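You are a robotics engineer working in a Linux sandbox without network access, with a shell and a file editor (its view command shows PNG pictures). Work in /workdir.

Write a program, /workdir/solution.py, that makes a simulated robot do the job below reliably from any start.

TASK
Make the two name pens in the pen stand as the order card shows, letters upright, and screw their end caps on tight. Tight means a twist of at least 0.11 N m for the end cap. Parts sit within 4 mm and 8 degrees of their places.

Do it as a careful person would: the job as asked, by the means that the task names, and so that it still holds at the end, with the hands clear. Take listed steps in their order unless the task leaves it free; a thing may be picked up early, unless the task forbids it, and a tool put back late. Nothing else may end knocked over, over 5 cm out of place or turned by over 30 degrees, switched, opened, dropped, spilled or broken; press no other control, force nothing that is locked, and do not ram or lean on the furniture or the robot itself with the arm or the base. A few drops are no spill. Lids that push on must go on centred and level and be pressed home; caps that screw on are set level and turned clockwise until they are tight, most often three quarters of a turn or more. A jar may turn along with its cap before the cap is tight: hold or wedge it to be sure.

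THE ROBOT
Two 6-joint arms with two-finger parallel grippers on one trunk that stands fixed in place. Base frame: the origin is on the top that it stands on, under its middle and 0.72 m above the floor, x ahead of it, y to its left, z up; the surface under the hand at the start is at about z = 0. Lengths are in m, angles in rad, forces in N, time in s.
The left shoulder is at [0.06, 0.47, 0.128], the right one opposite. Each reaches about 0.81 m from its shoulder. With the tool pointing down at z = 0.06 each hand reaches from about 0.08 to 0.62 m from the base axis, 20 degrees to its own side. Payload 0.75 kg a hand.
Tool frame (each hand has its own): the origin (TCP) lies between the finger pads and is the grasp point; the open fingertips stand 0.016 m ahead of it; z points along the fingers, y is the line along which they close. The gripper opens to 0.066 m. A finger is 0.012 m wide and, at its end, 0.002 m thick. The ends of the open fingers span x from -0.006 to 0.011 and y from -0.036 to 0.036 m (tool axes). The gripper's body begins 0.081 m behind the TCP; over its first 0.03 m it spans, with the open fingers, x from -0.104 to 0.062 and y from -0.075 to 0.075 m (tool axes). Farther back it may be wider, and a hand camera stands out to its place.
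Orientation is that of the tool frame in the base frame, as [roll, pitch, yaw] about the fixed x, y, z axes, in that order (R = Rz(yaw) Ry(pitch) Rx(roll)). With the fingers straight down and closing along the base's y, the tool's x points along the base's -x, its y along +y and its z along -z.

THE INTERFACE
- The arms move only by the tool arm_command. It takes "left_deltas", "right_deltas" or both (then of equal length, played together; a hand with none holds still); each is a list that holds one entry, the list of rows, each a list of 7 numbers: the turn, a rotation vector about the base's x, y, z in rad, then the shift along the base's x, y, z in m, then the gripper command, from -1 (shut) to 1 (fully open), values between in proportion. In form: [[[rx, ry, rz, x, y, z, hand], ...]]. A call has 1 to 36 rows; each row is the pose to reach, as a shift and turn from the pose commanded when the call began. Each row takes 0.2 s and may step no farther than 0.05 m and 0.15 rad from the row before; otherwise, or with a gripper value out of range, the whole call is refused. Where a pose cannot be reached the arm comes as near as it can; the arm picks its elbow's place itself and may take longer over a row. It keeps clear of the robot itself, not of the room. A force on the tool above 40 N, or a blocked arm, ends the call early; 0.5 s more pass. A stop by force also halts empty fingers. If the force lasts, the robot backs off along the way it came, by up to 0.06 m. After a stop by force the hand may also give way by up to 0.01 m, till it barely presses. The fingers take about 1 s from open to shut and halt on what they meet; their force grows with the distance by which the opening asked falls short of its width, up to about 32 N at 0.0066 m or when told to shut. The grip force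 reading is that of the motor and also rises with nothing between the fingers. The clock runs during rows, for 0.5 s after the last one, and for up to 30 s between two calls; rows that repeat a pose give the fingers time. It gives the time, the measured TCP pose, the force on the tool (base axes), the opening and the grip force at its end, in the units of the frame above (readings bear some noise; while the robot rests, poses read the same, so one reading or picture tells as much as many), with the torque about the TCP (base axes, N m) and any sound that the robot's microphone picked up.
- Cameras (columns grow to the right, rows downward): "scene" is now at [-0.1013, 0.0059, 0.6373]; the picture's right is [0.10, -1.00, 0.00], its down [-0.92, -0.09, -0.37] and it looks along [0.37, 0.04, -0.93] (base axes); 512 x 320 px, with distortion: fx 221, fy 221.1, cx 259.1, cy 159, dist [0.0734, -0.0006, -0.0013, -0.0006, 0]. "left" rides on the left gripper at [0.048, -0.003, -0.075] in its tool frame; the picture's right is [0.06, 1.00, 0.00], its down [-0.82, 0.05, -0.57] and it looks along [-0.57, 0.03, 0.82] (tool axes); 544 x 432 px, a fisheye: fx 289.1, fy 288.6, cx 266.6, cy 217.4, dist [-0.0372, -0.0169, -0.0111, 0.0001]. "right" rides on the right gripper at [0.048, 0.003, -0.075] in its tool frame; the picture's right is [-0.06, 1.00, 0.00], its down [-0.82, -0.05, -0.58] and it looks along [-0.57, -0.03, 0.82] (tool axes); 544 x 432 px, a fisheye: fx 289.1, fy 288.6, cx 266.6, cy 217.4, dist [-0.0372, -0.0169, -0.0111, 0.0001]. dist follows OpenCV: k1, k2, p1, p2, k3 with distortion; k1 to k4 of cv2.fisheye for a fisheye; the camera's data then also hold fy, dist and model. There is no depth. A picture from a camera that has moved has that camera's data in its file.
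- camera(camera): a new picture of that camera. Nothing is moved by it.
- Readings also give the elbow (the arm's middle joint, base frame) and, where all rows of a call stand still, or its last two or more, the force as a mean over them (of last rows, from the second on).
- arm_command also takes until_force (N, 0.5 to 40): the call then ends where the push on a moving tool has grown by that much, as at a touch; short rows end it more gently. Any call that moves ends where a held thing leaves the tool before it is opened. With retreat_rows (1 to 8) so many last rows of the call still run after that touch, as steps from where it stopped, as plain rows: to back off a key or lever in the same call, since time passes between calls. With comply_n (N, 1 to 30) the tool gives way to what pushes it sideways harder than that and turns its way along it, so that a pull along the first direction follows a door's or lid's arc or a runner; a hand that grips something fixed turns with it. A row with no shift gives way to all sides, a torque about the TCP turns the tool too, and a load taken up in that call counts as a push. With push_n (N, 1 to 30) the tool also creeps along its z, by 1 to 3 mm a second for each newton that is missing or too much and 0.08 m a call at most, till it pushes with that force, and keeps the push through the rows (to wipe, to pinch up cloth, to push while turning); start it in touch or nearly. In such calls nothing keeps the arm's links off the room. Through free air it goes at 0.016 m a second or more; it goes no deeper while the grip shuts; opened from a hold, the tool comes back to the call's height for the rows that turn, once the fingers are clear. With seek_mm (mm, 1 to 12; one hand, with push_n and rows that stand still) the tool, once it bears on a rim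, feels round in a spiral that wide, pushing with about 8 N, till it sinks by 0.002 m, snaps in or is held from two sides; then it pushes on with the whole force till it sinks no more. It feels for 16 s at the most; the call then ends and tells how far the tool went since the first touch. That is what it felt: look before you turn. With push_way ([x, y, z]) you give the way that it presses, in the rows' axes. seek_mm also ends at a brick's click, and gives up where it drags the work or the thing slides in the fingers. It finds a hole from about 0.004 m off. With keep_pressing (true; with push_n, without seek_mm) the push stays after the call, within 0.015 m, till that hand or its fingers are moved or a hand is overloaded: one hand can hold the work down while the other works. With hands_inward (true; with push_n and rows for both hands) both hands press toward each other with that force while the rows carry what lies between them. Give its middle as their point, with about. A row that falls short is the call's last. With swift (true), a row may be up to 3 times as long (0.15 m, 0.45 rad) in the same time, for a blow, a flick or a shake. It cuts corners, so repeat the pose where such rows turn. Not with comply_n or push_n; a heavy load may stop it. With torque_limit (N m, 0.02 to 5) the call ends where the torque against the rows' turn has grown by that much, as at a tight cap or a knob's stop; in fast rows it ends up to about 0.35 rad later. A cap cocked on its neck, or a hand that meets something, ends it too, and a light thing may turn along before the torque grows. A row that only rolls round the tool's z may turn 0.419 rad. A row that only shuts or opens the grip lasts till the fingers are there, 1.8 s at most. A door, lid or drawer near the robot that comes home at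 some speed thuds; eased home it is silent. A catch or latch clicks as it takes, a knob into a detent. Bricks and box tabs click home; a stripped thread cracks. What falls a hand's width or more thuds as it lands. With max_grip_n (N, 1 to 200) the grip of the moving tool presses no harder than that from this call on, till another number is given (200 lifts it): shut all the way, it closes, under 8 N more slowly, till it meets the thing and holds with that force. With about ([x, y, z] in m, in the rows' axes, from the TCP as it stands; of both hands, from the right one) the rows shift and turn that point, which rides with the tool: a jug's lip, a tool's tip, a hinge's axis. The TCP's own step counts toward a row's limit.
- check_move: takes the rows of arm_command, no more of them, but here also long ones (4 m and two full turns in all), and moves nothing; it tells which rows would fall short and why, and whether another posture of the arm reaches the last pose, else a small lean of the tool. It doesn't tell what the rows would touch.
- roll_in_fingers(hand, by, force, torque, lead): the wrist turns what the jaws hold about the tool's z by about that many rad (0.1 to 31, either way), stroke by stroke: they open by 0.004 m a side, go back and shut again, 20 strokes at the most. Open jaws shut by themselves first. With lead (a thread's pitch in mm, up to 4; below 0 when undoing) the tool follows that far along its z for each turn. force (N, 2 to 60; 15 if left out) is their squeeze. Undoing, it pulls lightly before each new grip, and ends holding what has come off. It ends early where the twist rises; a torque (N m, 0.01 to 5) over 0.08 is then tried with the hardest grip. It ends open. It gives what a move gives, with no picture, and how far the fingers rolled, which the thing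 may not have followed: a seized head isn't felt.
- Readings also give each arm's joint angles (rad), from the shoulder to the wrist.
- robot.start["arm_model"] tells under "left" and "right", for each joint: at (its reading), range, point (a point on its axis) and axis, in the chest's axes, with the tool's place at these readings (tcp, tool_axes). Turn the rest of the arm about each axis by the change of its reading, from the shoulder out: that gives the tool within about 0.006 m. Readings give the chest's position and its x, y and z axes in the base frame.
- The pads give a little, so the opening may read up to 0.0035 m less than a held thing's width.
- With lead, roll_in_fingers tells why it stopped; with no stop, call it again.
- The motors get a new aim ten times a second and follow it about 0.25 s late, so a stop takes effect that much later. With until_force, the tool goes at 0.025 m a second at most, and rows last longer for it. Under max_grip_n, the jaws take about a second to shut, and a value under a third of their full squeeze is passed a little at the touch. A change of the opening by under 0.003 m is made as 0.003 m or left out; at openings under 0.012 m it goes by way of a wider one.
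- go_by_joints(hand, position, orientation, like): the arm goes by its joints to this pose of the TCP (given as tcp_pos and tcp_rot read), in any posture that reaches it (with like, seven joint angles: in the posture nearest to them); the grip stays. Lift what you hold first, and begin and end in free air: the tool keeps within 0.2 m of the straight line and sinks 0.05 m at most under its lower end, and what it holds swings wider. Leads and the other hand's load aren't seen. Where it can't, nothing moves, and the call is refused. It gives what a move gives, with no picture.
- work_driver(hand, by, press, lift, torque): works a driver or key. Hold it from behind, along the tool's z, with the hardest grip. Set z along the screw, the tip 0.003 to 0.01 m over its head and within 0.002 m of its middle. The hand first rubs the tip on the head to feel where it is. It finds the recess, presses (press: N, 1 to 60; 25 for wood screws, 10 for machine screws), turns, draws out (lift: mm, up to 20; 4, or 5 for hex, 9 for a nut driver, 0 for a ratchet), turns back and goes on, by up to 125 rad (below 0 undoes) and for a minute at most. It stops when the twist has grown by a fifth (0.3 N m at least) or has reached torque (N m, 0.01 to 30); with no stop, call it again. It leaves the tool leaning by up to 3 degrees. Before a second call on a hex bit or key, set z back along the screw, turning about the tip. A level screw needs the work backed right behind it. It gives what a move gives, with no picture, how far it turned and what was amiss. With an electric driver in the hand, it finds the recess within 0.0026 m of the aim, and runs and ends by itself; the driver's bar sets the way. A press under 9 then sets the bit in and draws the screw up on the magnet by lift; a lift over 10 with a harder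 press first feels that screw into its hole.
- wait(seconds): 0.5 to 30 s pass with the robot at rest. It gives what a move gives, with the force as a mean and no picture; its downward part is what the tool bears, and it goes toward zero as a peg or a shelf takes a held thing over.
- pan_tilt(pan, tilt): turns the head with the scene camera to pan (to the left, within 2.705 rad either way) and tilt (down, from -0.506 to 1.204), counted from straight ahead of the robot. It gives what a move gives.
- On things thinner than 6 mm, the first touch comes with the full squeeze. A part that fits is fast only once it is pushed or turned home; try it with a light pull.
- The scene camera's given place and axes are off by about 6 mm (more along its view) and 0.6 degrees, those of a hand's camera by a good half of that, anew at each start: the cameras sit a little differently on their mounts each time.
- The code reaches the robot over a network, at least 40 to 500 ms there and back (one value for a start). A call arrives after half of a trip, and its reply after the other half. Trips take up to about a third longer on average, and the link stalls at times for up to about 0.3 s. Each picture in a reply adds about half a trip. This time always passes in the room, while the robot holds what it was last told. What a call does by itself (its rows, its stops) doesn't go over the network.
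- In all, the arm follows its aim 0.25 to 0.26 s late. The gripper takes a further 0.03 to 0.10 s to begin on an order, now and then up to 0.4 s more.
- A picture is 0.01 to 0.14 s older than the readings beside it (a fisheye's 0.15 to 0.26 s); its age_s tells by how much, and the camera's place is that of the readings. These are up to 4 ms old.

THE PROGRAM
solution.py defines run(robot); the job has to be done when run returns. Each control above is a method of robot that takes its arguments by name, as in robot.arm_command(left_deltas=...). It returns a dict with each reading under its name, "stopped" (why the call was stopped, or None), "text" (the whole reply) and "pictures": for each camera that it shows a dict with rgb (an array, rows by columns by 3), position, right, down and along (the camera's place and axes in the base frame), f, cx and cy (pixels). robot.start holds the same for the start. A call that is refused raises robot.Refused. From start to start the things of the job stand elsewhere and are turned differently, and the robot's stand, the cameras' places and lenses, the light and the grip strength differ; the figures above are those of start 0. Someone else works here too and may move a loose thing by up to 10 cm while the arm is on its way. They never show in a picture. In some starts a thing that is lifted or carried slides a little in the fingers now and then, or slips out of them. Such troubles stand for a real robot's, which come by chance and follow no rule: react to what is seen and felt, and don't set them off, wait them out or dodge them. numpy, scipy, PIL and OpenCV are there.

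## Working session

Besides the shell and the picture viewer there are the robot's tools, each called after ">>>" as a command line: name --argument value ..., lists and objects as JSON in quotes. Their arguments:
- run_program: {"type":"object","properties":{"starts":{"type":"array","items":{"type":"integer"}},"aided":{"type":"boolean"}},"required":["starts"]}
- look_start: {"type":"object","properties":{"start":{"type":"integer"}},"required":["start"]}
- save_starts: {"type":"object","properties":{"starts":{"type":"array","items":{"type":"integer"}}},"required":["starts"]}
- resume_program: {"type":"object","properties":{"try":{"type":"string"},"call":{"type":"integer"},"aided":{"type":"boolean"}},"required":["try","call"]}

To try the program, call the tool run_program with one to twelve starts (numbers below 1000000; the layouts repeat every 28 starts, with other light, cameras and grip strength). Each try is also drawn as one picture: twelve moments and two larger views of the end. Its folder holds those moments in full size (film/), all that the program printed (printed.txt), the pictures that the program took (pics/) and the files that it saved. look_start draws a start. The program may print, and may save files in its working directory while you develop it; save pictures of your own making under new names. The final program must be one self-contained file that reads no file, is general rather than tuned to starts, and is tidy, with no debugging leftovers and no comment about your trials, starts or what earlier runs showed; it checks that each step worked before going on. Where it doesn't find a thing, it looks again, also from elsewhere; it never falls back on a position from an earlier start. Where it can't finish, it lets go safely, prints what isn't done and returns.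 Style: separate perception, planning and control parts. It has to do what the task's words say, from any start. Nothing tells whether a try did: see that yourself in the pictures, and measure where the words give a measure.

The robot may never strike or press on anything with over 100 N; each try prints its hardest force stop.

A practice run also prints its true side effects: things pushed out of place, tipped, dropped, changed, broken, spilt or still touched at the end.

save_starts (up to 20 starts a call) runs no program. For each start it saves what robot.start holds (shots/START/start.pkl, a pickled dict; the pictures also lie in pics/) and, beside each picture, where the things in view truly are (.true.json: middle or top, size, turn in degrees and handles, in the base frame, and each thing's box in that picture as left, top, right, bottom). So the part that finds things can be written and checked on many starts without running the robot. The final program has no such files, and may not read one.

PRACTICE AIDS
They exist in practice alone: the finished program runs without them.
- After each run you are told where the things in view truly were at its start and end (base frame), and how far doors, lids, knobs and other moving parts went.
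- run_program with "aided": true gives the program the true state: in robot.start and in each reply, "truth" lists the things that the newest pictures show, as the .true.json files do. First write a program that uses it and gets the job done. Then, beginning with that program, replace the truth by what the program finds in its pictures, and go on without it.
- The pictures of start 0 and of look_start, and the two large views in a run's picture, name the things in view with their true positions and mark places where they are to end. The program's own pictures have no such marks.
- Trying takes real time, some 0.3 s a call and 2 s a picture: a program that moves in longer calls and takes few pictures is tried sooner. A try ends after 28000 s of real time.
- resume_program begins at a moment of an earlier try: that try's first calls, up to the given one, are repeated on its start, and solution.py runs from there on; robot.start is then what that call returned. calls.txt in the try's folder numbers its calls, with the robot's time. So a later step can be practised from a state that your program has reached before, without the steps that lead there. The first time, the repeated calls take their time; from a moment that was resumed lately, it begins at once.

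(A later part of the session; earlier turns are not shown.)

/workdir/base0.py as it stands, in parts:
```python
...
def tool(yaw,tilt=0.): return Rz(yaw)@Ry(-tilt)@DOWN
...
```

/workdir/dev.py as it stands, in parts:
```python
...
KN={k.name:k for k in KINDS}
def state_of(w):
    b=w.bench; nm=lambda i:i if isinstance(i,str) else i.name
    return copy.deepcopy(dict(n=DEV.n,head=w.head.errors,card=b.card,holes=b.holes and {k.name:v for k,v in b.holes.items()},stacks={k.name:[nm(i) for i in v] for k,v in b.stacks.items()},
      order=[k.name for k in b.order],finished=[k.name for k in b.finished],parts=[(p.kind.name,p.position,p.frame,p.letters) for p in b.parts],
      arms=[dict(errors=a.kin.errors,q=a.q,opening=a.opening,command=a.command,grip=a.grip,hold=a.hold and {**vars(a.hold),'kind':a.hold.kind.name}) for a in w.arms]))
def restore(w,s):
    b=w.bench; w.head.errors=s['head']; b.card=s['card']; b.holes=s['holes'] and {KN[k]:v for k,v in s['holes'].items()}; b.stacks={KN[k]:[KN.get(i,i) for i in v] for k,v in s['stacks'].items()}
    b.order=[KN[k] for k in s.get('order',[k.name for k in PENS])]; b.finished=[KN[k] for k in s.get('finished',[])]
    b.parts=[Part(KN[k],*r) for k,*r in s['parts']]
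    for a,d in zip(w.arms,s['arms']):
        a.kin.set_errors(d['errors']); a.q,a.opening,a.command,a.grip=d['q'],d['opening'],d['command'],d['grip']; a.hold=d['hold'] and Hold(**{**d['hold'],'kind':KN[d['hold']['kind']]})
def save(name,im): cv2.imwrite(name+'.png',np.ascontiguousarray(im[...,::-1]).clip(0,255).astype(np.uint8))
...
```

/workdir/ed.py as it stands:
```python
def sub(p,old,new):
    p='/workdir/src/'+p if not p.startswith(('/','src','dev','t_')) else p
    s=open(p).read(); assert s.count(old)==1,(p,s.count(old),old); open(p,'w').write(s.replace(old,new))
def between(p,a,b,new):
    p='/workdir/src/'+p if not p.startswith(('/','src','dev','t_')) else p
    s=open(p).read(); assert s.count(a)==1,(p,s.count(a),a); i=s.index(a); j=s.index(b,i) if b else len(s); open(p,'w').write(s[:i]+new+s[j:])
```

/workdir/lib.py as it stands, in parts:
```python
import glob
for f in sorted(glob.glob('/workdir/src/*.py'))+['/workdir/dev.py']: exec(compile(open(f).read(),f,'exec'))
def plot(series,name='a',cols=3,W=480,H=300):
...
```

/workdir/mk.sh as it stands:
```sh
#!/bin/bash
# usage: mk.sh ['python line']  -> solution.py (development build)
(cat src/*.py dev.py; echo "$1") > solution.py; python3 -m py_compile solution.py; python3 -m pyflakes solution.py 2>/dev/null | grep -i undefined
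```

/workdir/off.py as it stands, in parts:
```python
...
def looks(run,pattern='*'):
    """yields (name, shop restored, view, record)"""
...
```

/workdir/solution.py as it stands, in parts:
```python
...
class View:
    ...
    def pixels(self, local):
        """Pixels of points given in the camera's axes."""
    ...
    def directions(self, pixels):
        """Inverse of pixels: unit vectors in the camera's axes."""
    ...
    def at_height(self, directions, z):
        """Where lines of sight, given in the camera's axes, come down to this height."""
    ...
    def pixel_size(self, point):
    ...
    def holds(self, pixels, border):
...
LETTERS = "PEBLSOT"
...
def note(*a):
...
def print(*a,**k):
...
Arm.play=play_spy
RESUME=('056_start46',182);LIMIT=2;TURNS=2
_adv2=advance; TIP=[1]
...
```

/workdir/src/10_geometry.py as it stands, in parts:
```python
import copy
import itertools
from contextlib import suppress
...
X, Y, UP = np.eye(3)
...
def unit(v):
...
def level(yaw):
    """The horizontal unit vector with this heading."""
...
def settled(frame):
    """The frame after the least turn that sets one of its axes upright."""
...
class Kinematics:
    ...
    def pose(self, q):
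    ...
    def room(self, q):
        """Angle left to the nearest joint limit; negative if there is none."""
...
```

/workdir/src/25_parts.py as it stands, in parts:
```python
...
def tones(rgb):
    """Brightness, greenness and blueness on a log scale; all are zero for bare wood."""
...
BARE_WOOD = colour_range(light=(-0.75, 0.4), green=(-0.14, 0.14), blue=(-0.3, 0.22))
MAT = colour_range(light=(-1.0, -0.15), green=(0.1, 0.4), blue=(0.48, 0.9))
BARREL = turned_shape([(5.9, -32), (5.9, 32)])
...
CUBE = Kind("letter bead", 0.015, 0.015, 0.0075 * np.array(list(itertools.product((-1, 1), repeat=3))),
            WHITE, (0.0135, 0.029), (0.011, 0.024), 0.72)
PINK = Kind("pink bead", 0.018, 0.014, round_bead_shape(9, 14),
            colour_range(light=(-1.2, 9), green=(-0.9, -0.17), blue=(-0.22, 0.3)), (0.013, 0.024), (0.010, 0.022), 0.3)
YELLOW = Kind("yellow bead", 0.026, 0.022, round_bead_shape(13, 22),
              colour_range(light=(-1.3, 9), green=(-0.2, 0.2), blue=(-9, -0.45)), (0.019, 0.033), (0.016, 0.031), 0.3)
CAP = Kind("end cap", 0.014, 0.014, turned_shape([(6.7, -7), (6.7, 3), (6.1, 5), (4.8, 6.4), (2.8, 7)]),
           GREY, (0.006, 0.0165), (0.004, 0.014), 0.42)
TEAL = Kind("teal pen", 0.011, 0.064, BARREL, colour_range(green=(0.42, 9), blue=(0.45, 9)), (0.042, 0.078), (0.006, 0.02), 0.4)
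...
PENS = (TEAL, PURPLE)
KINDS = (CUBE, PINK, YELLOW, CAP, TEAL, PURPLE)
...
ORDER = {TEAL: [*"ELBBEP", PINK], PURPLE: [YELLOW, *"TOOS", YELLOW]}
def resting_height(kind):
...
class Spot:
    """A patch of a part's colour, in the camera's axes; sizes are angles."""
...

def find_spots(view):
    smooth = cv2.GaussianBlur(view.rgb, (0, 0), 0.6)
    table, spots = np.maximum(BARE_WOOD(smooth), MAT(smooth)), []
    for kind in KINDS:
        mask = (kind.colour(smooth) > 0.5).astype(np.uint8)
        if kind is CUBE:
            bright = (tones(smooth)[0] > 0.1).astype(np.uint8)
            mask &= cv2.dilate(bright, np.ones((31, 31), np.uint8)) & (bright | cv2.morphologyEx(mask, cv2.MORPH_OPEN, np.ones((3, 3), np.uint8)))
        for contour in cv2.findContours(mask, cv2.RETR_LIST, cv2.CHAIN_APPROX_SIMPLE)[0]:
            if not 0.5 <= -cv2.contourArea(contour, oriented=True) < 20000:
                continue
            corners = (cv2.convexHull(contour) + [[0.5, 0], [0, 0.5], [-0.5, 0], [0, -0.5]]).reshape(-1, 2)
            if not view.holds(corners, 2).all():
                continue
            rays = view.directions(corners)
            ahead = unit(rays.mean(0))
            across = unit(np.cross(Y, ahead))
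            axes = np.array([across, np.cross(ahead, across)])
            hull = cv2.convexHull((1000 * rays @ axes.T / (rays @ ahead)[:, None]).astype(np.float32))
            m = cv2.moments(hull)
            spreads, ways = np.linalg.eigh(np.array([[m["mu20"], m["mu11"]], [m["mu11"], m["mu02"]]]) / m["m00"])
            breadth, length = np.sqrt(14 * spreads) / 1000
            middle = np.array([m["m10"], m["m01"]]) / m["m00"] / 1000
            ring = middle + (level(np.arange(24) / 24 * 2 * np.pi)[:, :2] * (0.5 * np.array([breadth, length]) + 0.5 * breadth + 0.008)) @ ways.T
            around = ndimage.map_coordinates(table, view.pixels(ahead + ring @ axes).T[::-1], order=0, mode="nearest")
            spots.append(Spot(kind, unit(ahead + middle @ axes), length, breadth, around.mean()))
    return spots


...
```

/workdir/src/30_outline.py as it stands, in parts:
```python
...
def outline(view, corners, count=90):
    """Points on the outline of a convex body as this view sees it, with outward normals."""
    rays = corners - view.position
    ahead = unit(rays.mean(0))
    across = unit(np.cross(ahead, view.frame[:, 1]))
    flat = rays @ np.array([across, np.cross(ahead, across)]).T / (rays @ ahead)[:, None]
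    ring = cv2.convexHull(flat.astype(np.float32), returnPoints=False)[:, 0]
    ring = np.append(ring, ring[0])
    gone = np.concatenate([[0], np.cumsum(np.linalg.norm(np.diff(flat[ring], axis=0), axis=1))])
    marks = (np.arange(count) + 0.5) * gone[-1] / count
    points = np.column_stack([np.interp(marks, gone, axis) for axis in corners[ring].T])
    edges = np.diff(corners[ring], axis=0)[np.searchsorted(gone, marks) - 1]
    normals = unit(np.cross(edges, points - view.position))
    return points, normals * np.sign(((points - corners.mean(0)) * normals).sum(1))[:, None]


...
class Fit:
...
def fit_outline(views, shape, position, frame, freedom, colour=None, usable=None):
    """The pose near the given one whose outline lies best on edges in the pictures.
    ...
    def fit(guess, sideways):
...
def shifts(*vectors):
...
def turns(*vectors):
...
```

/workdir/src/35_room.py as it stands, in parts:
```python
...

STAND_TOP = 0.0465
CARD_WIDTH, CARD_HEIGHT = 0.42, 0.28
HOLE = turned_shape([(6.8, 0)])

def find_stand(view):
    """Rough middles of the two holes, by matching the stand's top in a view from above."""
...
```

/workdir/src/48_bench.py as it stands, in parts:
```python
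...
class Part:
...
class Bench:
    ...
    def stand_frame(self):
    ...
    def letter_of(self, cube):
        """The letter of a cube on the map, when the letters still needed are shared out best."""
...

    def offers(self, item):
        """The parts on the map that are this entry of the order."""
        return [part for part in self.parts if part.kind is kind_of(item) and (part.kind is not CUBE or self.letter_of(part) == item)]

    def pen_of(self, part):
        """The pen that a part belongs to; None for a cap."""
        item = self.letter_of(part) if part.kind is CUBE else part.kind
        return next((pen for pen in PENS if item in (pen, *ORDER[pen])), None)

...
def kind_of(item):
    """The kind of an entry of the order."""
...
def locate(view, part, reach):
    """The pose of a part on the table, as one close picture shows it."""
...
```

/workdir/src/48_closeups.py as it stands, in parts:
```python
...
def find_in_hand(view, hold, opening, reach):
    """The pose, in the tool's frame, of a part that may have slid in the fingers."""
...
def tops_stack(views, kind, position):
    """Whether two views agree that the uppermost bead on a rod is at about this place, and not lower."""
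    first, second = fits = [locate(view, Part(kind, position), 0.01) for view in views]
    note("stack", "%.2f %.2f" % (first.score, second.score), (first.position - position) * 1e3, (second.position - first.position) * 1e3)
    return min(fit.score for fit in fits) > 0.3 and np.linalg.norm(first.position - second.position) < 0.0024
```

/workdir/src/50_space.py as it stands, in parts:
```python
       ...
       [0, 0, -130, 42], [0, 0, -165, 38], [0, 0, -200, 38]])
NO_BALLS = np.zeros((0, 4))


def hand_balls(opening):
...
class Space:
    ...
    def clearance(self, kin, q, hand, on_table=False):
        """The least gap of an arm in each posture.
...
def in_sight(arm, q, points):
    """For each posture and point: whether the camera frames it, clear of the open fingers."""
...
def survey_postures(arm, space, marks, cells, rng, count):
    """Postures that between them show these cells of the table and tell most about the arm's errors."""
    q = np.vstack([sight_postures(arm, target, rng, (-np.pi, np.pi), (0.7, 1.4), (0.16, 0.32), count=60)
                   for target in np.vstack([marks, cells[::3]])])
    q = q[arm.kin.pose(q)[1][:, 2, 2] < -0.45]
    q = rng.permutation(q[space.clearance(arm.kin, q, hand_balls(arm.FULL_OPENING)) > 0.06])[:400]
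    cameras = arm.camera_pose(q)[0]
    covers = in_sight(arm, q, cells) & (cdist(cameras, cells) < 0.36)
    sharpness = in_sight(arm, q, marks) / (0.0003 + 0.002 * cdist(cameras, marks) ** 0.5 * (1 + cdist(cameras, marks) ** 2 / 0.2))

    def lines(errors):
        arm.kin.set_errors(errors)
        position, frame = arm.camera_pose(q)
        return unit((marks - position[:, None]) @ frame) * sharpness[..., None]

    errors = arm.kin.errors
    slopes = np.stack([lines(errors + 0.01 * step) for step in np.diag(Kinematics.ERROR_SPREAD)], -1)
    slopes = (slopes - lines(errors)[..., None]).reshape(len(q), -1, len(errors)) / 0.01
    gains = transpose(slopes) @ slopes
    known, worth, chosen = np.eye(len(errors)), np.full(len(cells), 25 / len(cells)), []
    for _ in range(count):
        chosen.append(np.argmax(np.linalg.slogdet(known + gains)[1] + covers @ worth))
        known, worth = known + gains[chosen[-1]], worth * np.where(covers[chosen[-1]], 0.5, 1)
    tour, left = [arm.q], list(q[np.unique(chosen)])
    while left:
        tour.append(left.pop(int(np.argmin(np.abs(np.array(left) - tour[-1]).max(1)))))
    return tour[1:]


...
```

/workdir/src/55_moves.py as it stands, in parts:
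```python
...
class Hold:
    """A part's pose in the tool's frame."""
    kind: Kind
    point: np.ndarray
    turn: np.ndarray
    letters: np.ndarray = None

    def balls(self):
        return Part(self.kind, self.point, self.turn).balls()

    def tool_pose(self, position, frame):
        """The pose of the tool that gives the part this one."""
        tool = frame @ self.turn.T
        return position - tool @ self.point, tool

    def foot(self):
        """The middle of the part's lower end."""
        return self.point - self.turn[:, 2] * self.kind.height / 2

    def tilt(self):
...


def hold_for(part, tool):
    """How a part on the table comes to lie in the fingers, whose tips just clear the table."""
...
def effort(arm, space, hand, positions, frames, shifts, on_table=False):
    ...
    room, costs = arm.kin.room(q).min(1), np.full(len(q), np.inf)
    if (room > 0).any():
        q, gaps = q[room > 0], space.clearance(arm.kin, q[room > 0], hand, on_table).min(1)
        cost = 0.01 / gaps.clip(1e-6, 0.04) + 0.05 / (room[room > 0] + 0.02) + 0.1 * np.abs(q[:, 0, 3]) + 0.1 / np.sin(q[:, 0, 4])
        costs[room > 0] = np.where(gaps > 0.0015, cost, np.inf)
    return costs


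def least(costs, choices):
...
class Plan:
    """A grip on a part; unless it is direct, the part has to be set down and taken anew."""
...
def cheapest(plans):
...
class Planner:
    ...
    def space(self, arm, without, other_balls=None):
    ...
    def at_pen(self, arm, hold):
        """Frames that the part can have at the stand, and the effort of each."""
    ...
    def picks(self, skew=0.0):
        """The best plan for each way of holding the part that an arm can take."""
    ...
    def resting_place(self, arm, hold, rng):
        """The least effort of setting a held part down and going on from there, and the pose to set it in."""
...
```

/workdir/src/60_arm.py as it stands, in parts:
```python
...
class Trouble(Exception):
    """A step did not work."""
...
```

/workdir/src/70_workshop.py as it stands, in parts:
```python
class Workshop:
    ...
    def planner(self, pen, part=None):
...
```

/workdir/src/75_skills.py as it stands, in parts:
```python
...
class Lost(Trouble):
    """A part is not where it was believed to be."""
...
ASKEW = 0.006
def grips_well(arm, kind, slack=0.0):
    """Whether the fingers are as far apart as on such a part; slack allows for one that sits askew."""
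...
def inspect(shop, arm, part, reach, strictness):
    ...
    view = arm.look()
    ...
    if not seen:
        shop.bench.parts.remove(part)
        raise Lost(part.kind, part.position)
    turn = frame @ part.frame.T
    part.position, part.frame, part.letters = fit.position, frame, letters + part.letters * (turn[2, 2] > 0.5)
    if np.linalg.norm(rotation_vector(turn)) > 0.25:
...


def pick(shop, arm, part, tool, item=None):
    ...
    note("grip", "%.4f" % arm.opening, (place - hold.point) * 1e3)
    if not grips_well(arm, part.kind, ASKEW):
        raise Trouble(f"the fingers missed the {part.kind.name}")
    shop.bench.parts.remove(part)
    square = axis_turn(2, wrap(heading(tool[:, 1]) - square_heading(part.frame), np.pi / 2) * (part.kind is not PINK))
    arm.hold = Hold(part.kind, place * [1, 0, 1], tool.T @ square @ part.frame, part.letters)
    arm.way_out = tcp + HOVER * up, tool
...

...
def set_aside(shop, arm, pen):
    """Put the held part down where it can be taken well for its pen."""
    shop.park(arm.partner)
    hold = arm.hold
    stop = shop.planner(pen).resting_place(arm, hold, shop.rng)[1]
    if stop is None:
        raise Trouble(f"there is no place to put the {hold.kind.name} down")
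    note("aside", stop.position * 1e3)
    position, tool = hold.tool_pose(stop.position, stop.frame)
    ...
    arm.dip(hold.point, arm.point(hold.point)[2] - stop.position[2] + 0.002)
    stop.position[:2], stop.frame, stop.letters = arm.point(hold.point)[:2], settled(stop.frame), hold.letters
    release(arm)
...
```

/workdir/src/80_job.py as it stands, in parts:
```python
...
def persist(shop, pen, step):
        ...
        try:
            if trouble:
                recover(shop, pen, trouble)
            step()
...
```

```bash
cd /workdir && python3 - <<'E'
from ed import *
sub('75_skills.py','''    if not grips_well(arm, part.kind, ASKEW):
        raise Trouble(f"the fingers missed the {part.kind.name}")
    shop.bench.parts.remove(part)
''','''    shop.bench.parts.remove(part)
    if not grips_well(arm, part.kind, ASKEW):
        raise Lost(part.kind, part.position)
''')
sub('75_skills.py','tool.T @ square @ part.frame, part.letters)','tool.T @ square @ part.frame, part)')
sub('55_moves.py','''    letters: np.ndarray = None
''','''    origin: Part = None    # the part as it lay before
''')
sub('75_skills.py','''    """Put the held part down where it can be taken well for its pen."""''','''    """Put the held part down where it can be taken well for its pen, or else back where it lay."""''')
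sub('75_skills.py','''    stop = shop.planner(pen).resting_place(arm, hold, shop.rng)[1]
    if stop is None:
        raise Trouble(f"there is no place to put the {hold.kind.name} down")
''','''    stop = shop.planner(pen).resting_place(arm, hold, shop.rng)[1] or hold.origin
''')
sub('75_skills.py','settled(stop.frame), hold.letters','settled(stop.frame), hold.origin.letters')
sub('80_job.py','''            if trouble:
                recover''','''            if trouble or any(arm.hold for arm in shop.arms):
                recover''')
sub('50_space.py','''    q = q[arm.kin.pose(q)[1][:, 2, 2] < -0.45]
    q = rng.permutation(q[space.clearance(arm.kin, q, hand_balls(arm.FULL_OPENING)) > 0.06])[:400]
''','''    q = q[arm.kin.pose(q)[1][:, 2, 2] < -0.45]
    q = rng.permutation(q[space.clearance(arm.kin, q, hand_balls(arm.FULL_OPENING)) > 0.06])[:400]
    if not len(q):
        return []
''')
sub('dev.py',"{**vars(a.hold),'kind':a.hold.kind.name}","{**vars(a.hold),'kind':a.hold.kind.name,'origin':None}")
sub('dev.py',"Hold(**{**d['hold'],'kind':KN[d['hold']['kind']]})","Hold(KN[d['hold']['kind']],d['hold']['point'],d['hold']['turn'])")
E
grep -n "\.letters" src/*.py; cat t_job.py | head -50
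```

```text
src/48_bench.py:73:        evidence = np.array([part.letters - part.letters.max() for part in cubes])[:, [LETTERS.index(letter) for letter in needed]]
src/48_bench.py:180:        part.letters = sum(read_cube(view, fit.position, part.frame)[2] for view, fit in fits)
src/75_skills.py:43:    part.position, part.frame, part.letters = fit.position, frame, letters + part.letters * (turn[2, 2] > 0.5)
src/75_skills.py:106:    stop.position[:2], stop.frame, stop.letters = arm.point(hold.point)[:2], settled(stop.frame), hold.origin.letters
from t_plan import *
import lib
class Fake:
    Refused=KeyError
def dry(s,seed=0,verbose=True):
    w=world(s); b=w.bench; out=[]; t0=time.time(); cubes=[p for p in b.parts if p.kind is CUBE]; seq={TEAL:cubes[:6],PURPLE:cubes[6:]}; rng=np.random.default_rng(seed)
    for a in w.arms:
        a.q=park_posture(a.kin); e=rng.normal(0,.6,len(a.kin.errors))*Kinematics.ERROR_SPREAD*(seed>0); a.kin.set_errors(e)
        def follow(chain,pace,rest=1,a=a):
            assert np.isfinite(chain).all(); a.q=np.array(chain[-1]); a.command=a.q
        a.follow=follow; a.set_command=lambda q:None
    def opening(a,x): a.ask_opening(x); a.opening=x
    def take(plan,part):
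        a=plan.arm; w.park(a.partner); opening(a,open_width(part.kind)); h=hold_for(part,plan.tool); p=part.position-plan.tool@h.point
        w.reach(a,p+HOVER*UP,plan.tool); b.parts.remove(part); a.hold=h; opening(a,part.kind.width); return a
    def aside(a,pen):
        a.hold.letters=part.letters
        stop=w.planner(pen).resting_place(a,a.hold,w.rng)[1]
        if stop is None: raise Trouble('no stop')
        pos,tool=a.hold.tool_pose(stop.position,stop.frame); w.reach(a,pos+HOVER*UP,tool); opening(a,open_width(a.hold.kind)); stop.letters=a.hold.letters; a.hold=None; b.parts.append(stop); return stop
    caps=[p for p in b.parts if p.kind is CAP]; b.parts.append(Part(CAP,np.array([.02,-.27,.007])))
    for c,l in zip(cubes,'ELBBEPTOOS'): c.letters=np.eye(7)[LETTERS.index(l)]*5
    b.order=choose_order(w.arms,b); out.append(b.order[0].name[0])
    for part in list(b.parts):
        pen=b.pen_of(part) or b.order[1]
        p=w.planner(pen,part).plan_ahead(w.rng)
        if p:
            out.append('<%s %.1f>'%(part.kind.name[:3],p.cost)); stop=aside(take(p,part),pen); seq[pen]=[stop if x is part else x for x in seq[pen]]
    for pen,items in [(pen,[pen,*ORDER[pen],CAP]) for pen in b.order]:
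        for item in items:
            c=[p for p in b.parts if p.kind is item] if not isinstance(item,str) else seq[pen][:1]
            if isinstance(item,str): seq[pen]=seq[pen][1:]
            nm=item if isinstance(item,str) else item.name[:3]
            try:
                if not c: raise Trouble('-')
                for _ in range(3):
                    p,part=min(((Planner(w.arms,b,pen,x).plan(w.rng),x) for x in c),key=lambda e:e[0].cost)
                    if p.cost>3.5+3*(item is CAP) or not p.direct: out.append('%s%s%s%.1f'%(nm,'' if p.arm is None else p.arm.side[0].upper(),'*' if not p.direct else ':',p.cost))
                    if not np.isfinite(p.cost): b.parts.remove(part); raise Trouble('inf %s'%part.position.round(2).tolist())
                    a=take(p,part)
                    if p.direct: break
                    c=[aside(a,pen)]
                h=a.hold; pl=w.planner(pen); hole=b.holes[pen]
                if item is pen:
                    opening(a.partner,.066); tool,q=pl.for_standing(a,h,w.rng)
                    if q is None: raise Trouble('no witness')
                    w.reach(a,hole-tool@h.foot()+.045*UP,tool); w.travel(a.partner,q); a.glide(hole-tool@h.foot()-.014*UP-.045*unit(tool[:,2]*[1,1,0]),tool)
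                elif item is CAP:
                    cost,frame,ht=pl.for_screwing(a,h); out.append('s%.1f'%cost); opening(a.partner,.034); w.park(a); hp=hole*[1,1,0]+(SEATED+PEN_GRIP)*UP-ht@STEADY_POINT
                    w.reach(a.partner,hp-.04*unit(ht[:,2]*[1,1,0]),ht); qq=a.partner.q; a.partner.glide(hp,ht); w.travel(a,frame-[0,.075,0,0,0,0]); a.hold=None; w.park(a); a.partner.q=qq
```

```bash
cd /workdir && cat > final.sh <<'E'
#!/bin/bash
cat src/*.py | grep -v '^\s*note(' > solution.py; python3 -m py_compile solution.py; python3 -m pyflakes solution.py
E
chmod +x final.sh; ./final.sh; awk 'length>130{print FILENAME":"FNR": "length": "$0}' src/*.py | grep -v "note("; python3 - <<'E'
import re,ast,collections
s=open('/workdir/solution.py').read(); t=ast.parse(s)
words=collections.Counter(re.findall(r'\w+',s))
for n in ast.walk(t):
    if isinstance(n,(ast.FunctionDef,ast.ClassDef)) and words[n.name]==1: print('unused def',n.name)
    if isinstance(n,ast.Name) and isinstance(n.ctx,ast.Store) and words[n.id]==1: print('unused var',n.id,n.lineno)
    if isinstance(n,ast.Attribute) and isinstance(n.ctx,ast.Store) and words[n.attr]==1: print('unused attr',n.attr,n.lineno)
for f in ast.walk(t):
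    if isinstance(f,ast.FunctionDef):
        loads={n.id for n in ast.walk(f) if isinstance(n,ast.Name) and isinstance(n.ctx,ast.Load)}
        for a in f.args.args:
            if a.arg not in loads and a.arg!='self': print('unused arg',f.name,a.arg)
        for n in ast.walk(f):
            if isinstance(n,ast.Name) and isinstance(n.ctx,ast.Store) and n.id not in loads and n.id!='_': print('unused local',f.name,n.id)
E
```

```text
src/25_parts.py:90: 146:             mask &= cv2.dilate(bright, np.ones((31, 31), np.uint8)) & (bright | cv2.morphologyEx(mask, cv2.MORPH_OPEN, np.ones((3, 3), np.uint8)))
src/25_parts.py:106: 145:             ring = middle + (level(np.arange(24) / 24 * 2 * np.pi)[:, :2] * (0.5 * np.array([breadth, length]) + 0.5 * breadth + 0.008)) @ ways.T
src/25_parts.py:121: 150:         if distance < 1.0 and spot.on_table > (0.7 if kind is CAP else 0.4) and all(low / loose < size * distance < high * loose for size, (low, high)
src/30_outline.py:63: 136:                 levers.append(np.column_stack([normals, np.cross(points - position, normals), np.ones(len(points))]) @ freedom.T / step)
src/35_room.py:22: 132:         _, score, _, (column, row) = cv2.minMaxLoc(cv2.matchTemplate(top, cv2.GaussianBlur(model, (0, 0), 1), cv2.TM_CCOEFF_NORMED))
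src/48_bench.py:73: 131:         evidence = np.array([part.letters - part.letters.max() for part in cubes])[:, [LETTERS.index(letter) for letter in needed]]
src/48_bench.py:78: 134:         return [part for part in self.parts if part.kind is kind_of(item) and (part.kind is not CUBE or self.letter_of(part) == item)]
src/48_bench.py:142: 136:         return fit_outline([view], BARREL, part.position, part.frame, shifts(X * reach, Y * reach) + turns(UP * 0.12), part.kind.colour)
src/48_closeups.py:17: 132:         lines = (points + 0.0007 * normals)[:, None] + np.linspace(0.001, 0.06, 40)[:, None] * unit(view.position - points)[:, None]
src/48_closeups.py:20: 148:         return ~((back > -0.0012) & (np.abs(x - 0.003) < 0.0067 + 0.37 * back) & (out > 0.087 * back - 0.0003) & (out < 0.0032 + 0.5 * back)).any(1)
src/55_moves.py:147: 133:         cost, number = least(costs + 10 * ~seen + 5 * backs + np.linalg.norm(tools[:, :, 2] - tool[:, 2], axis=1), range(len(costs)))
src/70_workshop.py:88: 132:             near = [view for view in views if in_sight(view.arm, view.q[None], hole[None]).all() and view.pixel_size(hole) < 0.0014]
unused def run
unused var NO_BALLS 1074
unused local read_cube row
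unused local read_cube row
unused arg not_below view
unused arg not_below points
python3.13: No module named pyflakes
```

```bash
cd /workdir && sed -i 's/; python3 -m pyflakes solution.py//' final.sh && cat > t_same.py <<'E'
from off import *
import sys
out=[]
for name,w,v,r in itertools.islice(looks('056_start46'),0,None,9):
    out.append([(s.kind.name,*s.direction,s.length,s.breadth,s.on_table) for s in v.spots]); out.append([(s.kind.name,*p) for s,p in sightings(v)])
    if v.arm and v.arm.hold and v.arm.hold.kind not in PENS:
        f=find_in_hand(v,v.arm.hold,v.arm.opening,.003); out.append((*f.position,f.score))
    if not v.arm: out.append([x.tolist() for x in find_stand(v).values()])
import hashlib; print(len(out),hashlib.md5(repr([np.round(np.array([[x for x in row[1:]] for row in o],float),7).tolist() if isinstance(o,list) else np.round(o,7).tolist() for o in out]).encode()).hexdigest())
E
python3 t_same.py; python3 - <<'E'
from ed import *
sub('50_space.py','NO_BALLS = np.zeros((0, 4))\n','')
between('25_parts.py','def find_spots(view):',None,'''def colour_mask(kind, rgb):
    """Where a picture has this kind's colour; for letter beads, dull white counts only in patches near bright white."""
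    mask = (kind.colour(rgb) > 0.5).astype(np.uint8)
    if kind is CUBE:
        bright = (tones(rgb)[0] > 0.1).astype(np.uint8)
        patches = cv2.morphologyEx(mask, cv2.MORPH_OPEN, np.ones((3, 3), np.uint8))
        mask &= cv2.dilate(bright, np.ones((31, 31), np.uint8)) & (bright | patches)
    return mask


def measure_spot(view, kind, corners, table):
    """The spot within these corner pixels; table tells for each pixel whether it shows bare table."""
    rays = view.directions(corners)
    ahead = unit(rays.mean(0))
    sideways = unit(np.cross(Y, ahead))
    axes = np.array([sideways, np.cross(ahead, sideways)])
    m = cv2.moments(cv2.convexHull((1000 * rays @ axes.T / (rays @ ahead)[:, None]).astype(np.float32)))
    spreads, ways = np.linalg.eigh(np.array([[m["mu20"], m["mu11"]], [m["mu11"], m["mu02"]]]) / m["m00"])
    breadth, length = np.sqrt(14 * spreads) / 1000
    middle = np.array([m["m10"], m["m01"]]) / m["m00"] / 1000
    radii = 0.5 * np.array([breadth, length]) + 0.5 * breadth + 0.008
    ring = middle + (level(np.arange(24) / 24 * 2 * np.pi)[:, :2] * radii) @ ways.T
    around = ndimage.map_coordinates(table, view.pixels(ahead + ring @ axes).T[::-1], order=0, mode="nearest")
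    return Spot(kind, unit(ahead + middle @ axes), length, breadth, around.mean())


def find_spots(view):
    smooth = cv2.GaussianBlur(view.rgb, (0, 0), 0.6)
    table, spots = np.maximum(BARE_WOOD(smooth), MAT(smooth)), []
    for kind in KINDS:
        for contour in cv2.findContours(colour_mask(kind, smooth), cv2.RETR_LIST, cv2.CHAIN_APPROX_SIMPLE)[0]:
            if 0.5 <= -cv2.contourArea(contour, oriented=True) < 20000:
                corners = (cv2.convexHull(contour) + [[0.5, 0], [0, 0.5], [-0.5, 0], [0, -0.5]]).reshape(-1, 2)
                if view.holds(corners, 2).all():
                    spots.append(measure_spot(view, kind, corners, table))
    return spots


def sightings(view, slack=0.0):
    """(spot, place on the table) for the spots that have the size of their kind there."""
    found = []
    for spot in view.spots:
        kind = spot.kind
        place = view.at_height(spot.direction, 0.0135 if kind in (CUBE, CAP) else resting_height(kind))
        place[2] = resting_height(kind)
        distance = np.linalg.norm(place - view.position)
        loose = 1 + slack + 50 * view.pixel_size(place)
        fits = all(low / loose < size * distance < high * loose
                   for size, (low, high) in ((spot.length, kind.lengths), (spot.breadth, kind.breadths)))
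        if fits and distance < 1.0 and spot.on_table > (0.7 if kind is CAP else 0.4):
            found.append((spot, place))
    return found
''')
sub('30_outline.py','''                levers.append(np.column_stack([normals, np.cross(points - position, normals), np.ones(len(points))]) @ freedom.T / step)
''','''                outward = np.column_stack([normals, np.cross(points - position, normals), np.ones(len(points))])
                levers.append(outward @ freedom.T / step)
''')
sub('30_outline.py','''    across = unit(np.cross(ahead, view.frame[:, 1]))
    flat = rays @ np.array([across, np.cross(ahead, across)]).T''','''    sideways = unit(np.cross(ahead, view.frame[:, 1]))
    flat = rays @ np.array([sideways, np.cross(ahead, sideways)]).T''')
sub('35_room.py','''        _, score, _, (column, row) = cv2.minMaxLoc(cv2.matchTemplate(top, cv2.GaussianBlur(model, (0, 0), 1), cv2.TM_CCOEFF_NORMED))
''','''        model = cv2.GaussianBlur(model, (0, 0), 1)
        _, score, _, (column, row) = cv2.minMaxLoc(cv2.matchTemplate(top, model, cv2.TM_CCOEFF_NORMED))
''')
sub('48_bench.py','''        evidence = np.array([part.letters - part.letters.max() for part in cubes])[:, [LETTERS.index(letter) for letter in needed]]
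''','''        columns = [LETTERS.index(letter) for letter in needed]
        evidence = np.array([part.letters[columns] - part.letters.max() for part in cubes])
''')
sub('48_bench.py','''        return [part for part in self.parts if part.kind is kind_of(item) and (part.kind is not CUBE or self.letter_of(part) == item)]
''','''        return [part for part in self.parts if self.item_of(part) == item]
''')
sub('48_bench.py','''    def offers(self, item):''','''    def item_of(self, part):
        """What the order calls a part on the map."""
        return self.letter_of(part) if part.kind is CUBE else part.kind

    def offers(self, item):''')
sub('48_bench.py','''        item = self.letter_of(part) if part.kind is CUBE else part.kind
        return next((pen for pen in PENS if item in (pen, *ORDER[pen])), None)''','''        return next((pen for pen in PENS if self.item_of(part) in (pen, *ORDER[pen])), None)''')
sub('48_bench.py','''        return fit_outline([view], BARREL, part.position, part.frame, shifts(X * reach, Y * reach) + turns(UP * 0.12), part.kind.colour)
''','''        freedom = shifts(X * reach, Y * reach) + turns(UP * 0.12)
        return fit_outline([view], BARREL, part.position, part.frame, freedom, part.kind.colour)
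''')
sub('48_closeups.py','''        lines = (points + 0.0007 * normals)[:, None] + np.linspace(0.001, 0.06, 40)[:, None] * unit(view.position - points)[:, None]
''','''        toward_camera = np.linspace(0.001, 0.06, 40)[:, None] * unit(view.position - points)[:, None]
        lines = (points + 0.0007 * normals)[:, None] + toward_camera
''')
sub('48_closeups.py','''        return ~((back > -0.0012) & (np.abs(x - 0.003) < 0.0067 + 0.37 * back) & (out > 0.087 * back - 0.0003) & (out < 0.0032 + 0.5 * back)).any(1)
''','''        in_outline = (back > -0.0012) & (np.abs(x - 0.003) < 0.0067 + 0.37 * back)
        return ~(in_outline & (out > 0.087 * back - 0.0003) & (out < 0.0032 + 0.5 * back)).any(1)
''')
sub('55_moves.py','''        cost, number = least(costs + 10 * ~seen + 5 * backs + np.linalg.norm(tools[:, :, 2] - tool[:, 2], axis=1), range(len(costs)))
''','''        costs += 10 * ~seen + 5 * backs + np.linalg.norm(tools[:, :, 2] - tool[:, 2], axis=1)
        cost, number = least(costs, range(len(costs)))
''')
sub('70_workshop.py','''            near = [view for view in views if in_sight(view.arm, view.q[None], hole[None]).all() and view.pixel_size(hole) < 0.0014]
''','''            near = [view for view in views
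                    if in_sight(view.arm, view.q[None], hole[None]).all() and view.pixel_size(hole) < 0.0014]
''')
sub('48_closeups.py','''    first, second = fits = [locate(view, Part(kind, position), 0.01) for view in views]''','''    first, second = (locate(view, Part(kind, position), 0.01) for view in views)''')
sub('48_closeups.py','''    return min(fit.score for fit in fits) > 0.3 and''','''    return min(first.score, second.score) > 0.3 and''')
sub('10_geometry.py','import copy\n','''"""Stand two name pens in their stand, thread their beads on, and screw their end caps tight.

The arms and cameras are first calibrated on the beads that lie about, which also maps the parts.
Each step then looks before it acts, checks its result, and is tried again if it did not work.
"""
import copy
''')
E
python3 t_same.py; ./final.sh; awk 'length>128{print FILENAME":"FNR": "length": "$0}' src/*.py | grep -v "note("; grep -n "print\|open(\|pickle\|truth" solution.py
```

```text
src/48_bench.py:52: 130:             boxes += [(middle, self.stand_frame(), np.array(half)) for half in ([0.023, 0.076, STAND_TOP], [0.035, 0.095, 0.007])]
src/50_space.py:187: 130:     sharpness = in_sight(arm, q, marks) / (0.0003 + 0.002 * cdist(cameras, marks) ** 0.5 * (1 + cdist(cameras, marks) ** 2 / 0.2))
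src/55_moves.py:76: 130:         cost = 0.01 / gaps.clip(1e-6, 0.04) + 0.05 / (room[room > 0] + 0.02) + 0.1 * np.abs(q[:, 0, 3]) + 0.1 / np.sin(q[:, 0, 4])
src/55_moves.py:188: 130:         return cheapest(Plan(plan.cost + min(self.at_pen(plan.arm, hold_for(self.part, plan.tool))[0]), plan.arm, plan.tool, True)
2324:            print(f"Trouble with the {pen.name}: {trouble}")
2345:        print(f"Cannot go on: {trouble}")
2351:            print(f"Not done on the {pen.name}:", ", ".join([*map(name_of, missing(shop.bench, pen)), "tightening the cap"]))Traceback (most recent call last):
  File "/workdir/t_same.py", line 6, in <module>
    if v.arm and v.arm.hold and v.arm.hold.kind not in PENS:
                 ^^^^^^^^^^
AttributeError: 'Head' object has no attribute 'hold'
Traceback (most recent call last):
  File "/workdir/t_same.py", line 6, in <module>
    if v.arm and v.arm.hold and v.arm.hold.kind not in PENS:
                 ^^^^^^^^^^
AttributeError: 'Head' object has no attribute 'hold'
```

```bash
cd /workdir && python3 - <<'E'
from ed import *
sub('48_bench.py','''            boxes += [(middle, self.stand_frame(), np.array(half)) for half in ([0.023, 0.076, STAND_TOP], [0.035, 0.095, 0.007])]
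''','''            boxes += [(middle, self.stand_frame(), half) for half in np.array([[0.023, 0.076, STAND_TOP], [0.035, 0.095, 0.007]])]
'''.replace('''half) for half in np.array([[0.023, 0.076, STAND_TOP], [0.035, 0.095, 0.007]])]''','''half) for half in STAND_BOXES]'''))
sub('35_room.py','STAND_TOP = 0.0465\n','STAND_TOP = 0.0465\nSTAND_BOXES = np.array([[0.023, 0.076, STAND_TOP], [0.035, 0.095, 0.007]])    # half sizes of its block and its foot\n')
sub('50_space.py','''    sharpness = in_sight(arm, q, marks) / (0.0003 + 0.002 * cdist(cameras, marks) ** 0.5 * (1 + cdist(cameras, marks) ** 2 / 0.2))
''','''    distances = cdist(cameras, marks)
    sharpness = in_sight(arm, q, marks) / (0.0003 + 0.002 * distances ** 0.5 * (1 + distances ** 2 / 0.2))
''')
sub('55_moves.py','''    if (room > 0).any():
        q, gaps = q[room > 0], space.clearance(arm.kin, q[room > 0], hand, on_table).min(1)
        cost = 0.01 / gaps.clip(1e-6, 0.04) + 0.05 / (room[room > 0] + 0.02) + 0.1 * np.abs(q[:, 0, 3]) + 0.1 / np.sin(q[:, 0, 4])
        costs[room > 0] = np.where(gaps > 0.0015, cost, np.inf)
''','''    within = room > 0
    if within.any():
        gaps = space.clearance(arm.kin, q[within], hand, on_table).min(1)
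        roll, pitch = q[within, 0, 3:5].T
        cost = 0.01 / gaps.clip(1e-6, 0.04) + 0.05 / (room[within] + 0.02) + 0.1 * np.abs(roll) + 0.1 / np.sin(pitch)
        costs[within] = np.where(gaps > 0.0015, cost, np.inf)
''')
sub('55_moves.py','''        return cheapest(Plan(plan.cost + min(self.at_pen(plan.arm, hold_for(self.part, plan.tool))[0]), plan.arm, plan.tool, True)
                        for plan in self.picks())
''','''        """A grip from which the part can go straight to its pen."""
        plans = list(self.picks())
        for plan in plans:
            plan.cost += min(self.at_pen(plan.arm, hold_for(self.part, plan.tool))[0])
            plan.direct = True
        return cheapest(plans)
''')
E
sed -i "s#glob.glob('/workdir/src/\*.py')#glob.glob(__import__('os').environ.get('SRC','/workdir/src')+'/*.py')#" lib.py
sed -i 's/if v.arm and v.arm.hold/if isinstance(v.arm,Arm) and v.arm.hold/; s/if not v.arm:/if not isinstance(v.arm,Arm):/' t_same.py
cat >> t_same.py <<'E'
for name,w,v,r in looks('056_start46','00[89]*inspect*'):
    print([round(float(w.planner(w.bench.pen_of(p) or TEAL,p).plan(np.random.default_rng(0)).cost),3) for p in w.bench.parts],[w.bench.parts.index(p) for i in [*'PEBLSOT',PINK,YELLOW,CAP,TEAL] for p in w.bench.offers(i)]); break
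E
(SRC=/workdir/old/src_056 python3 t_same.py & python3 t_same.py; wait)
```

```text
0 73 71c49caa621db32edb951e5152c1d0f8
0 [1.123, 1.473, 1.308, 1.189, 1.091, 1.078, 1.19, 1.35, 1.126, 1.419, 1.009, 2.644, 1.753, 1.729, 1.064, 2.749, 2.827] [4, 6, 9, 0, 7, 2, 3, 5, 11, 1, 14, 8, 10, 15, 16, 13]
0 73 71c49caa621db32edb951e5152c1d0f8
0 [1.123, 1.473, 1.308, 1.189, 1.091, 1.078, 1.19, 1.35, 1.126, 1.419, 1.009, 2.644, 1.753, 1.729, 1.064, 2.749, 2.827] [4, 6, 9, 0, 7, 2, 3, 5, 11, 1, 14, 8, 10, 15, 16, 13]
```

```bash
cd /workdir && ./mk.sh '' && df -h /workdir | tail -1
```

```text
(no output)
```

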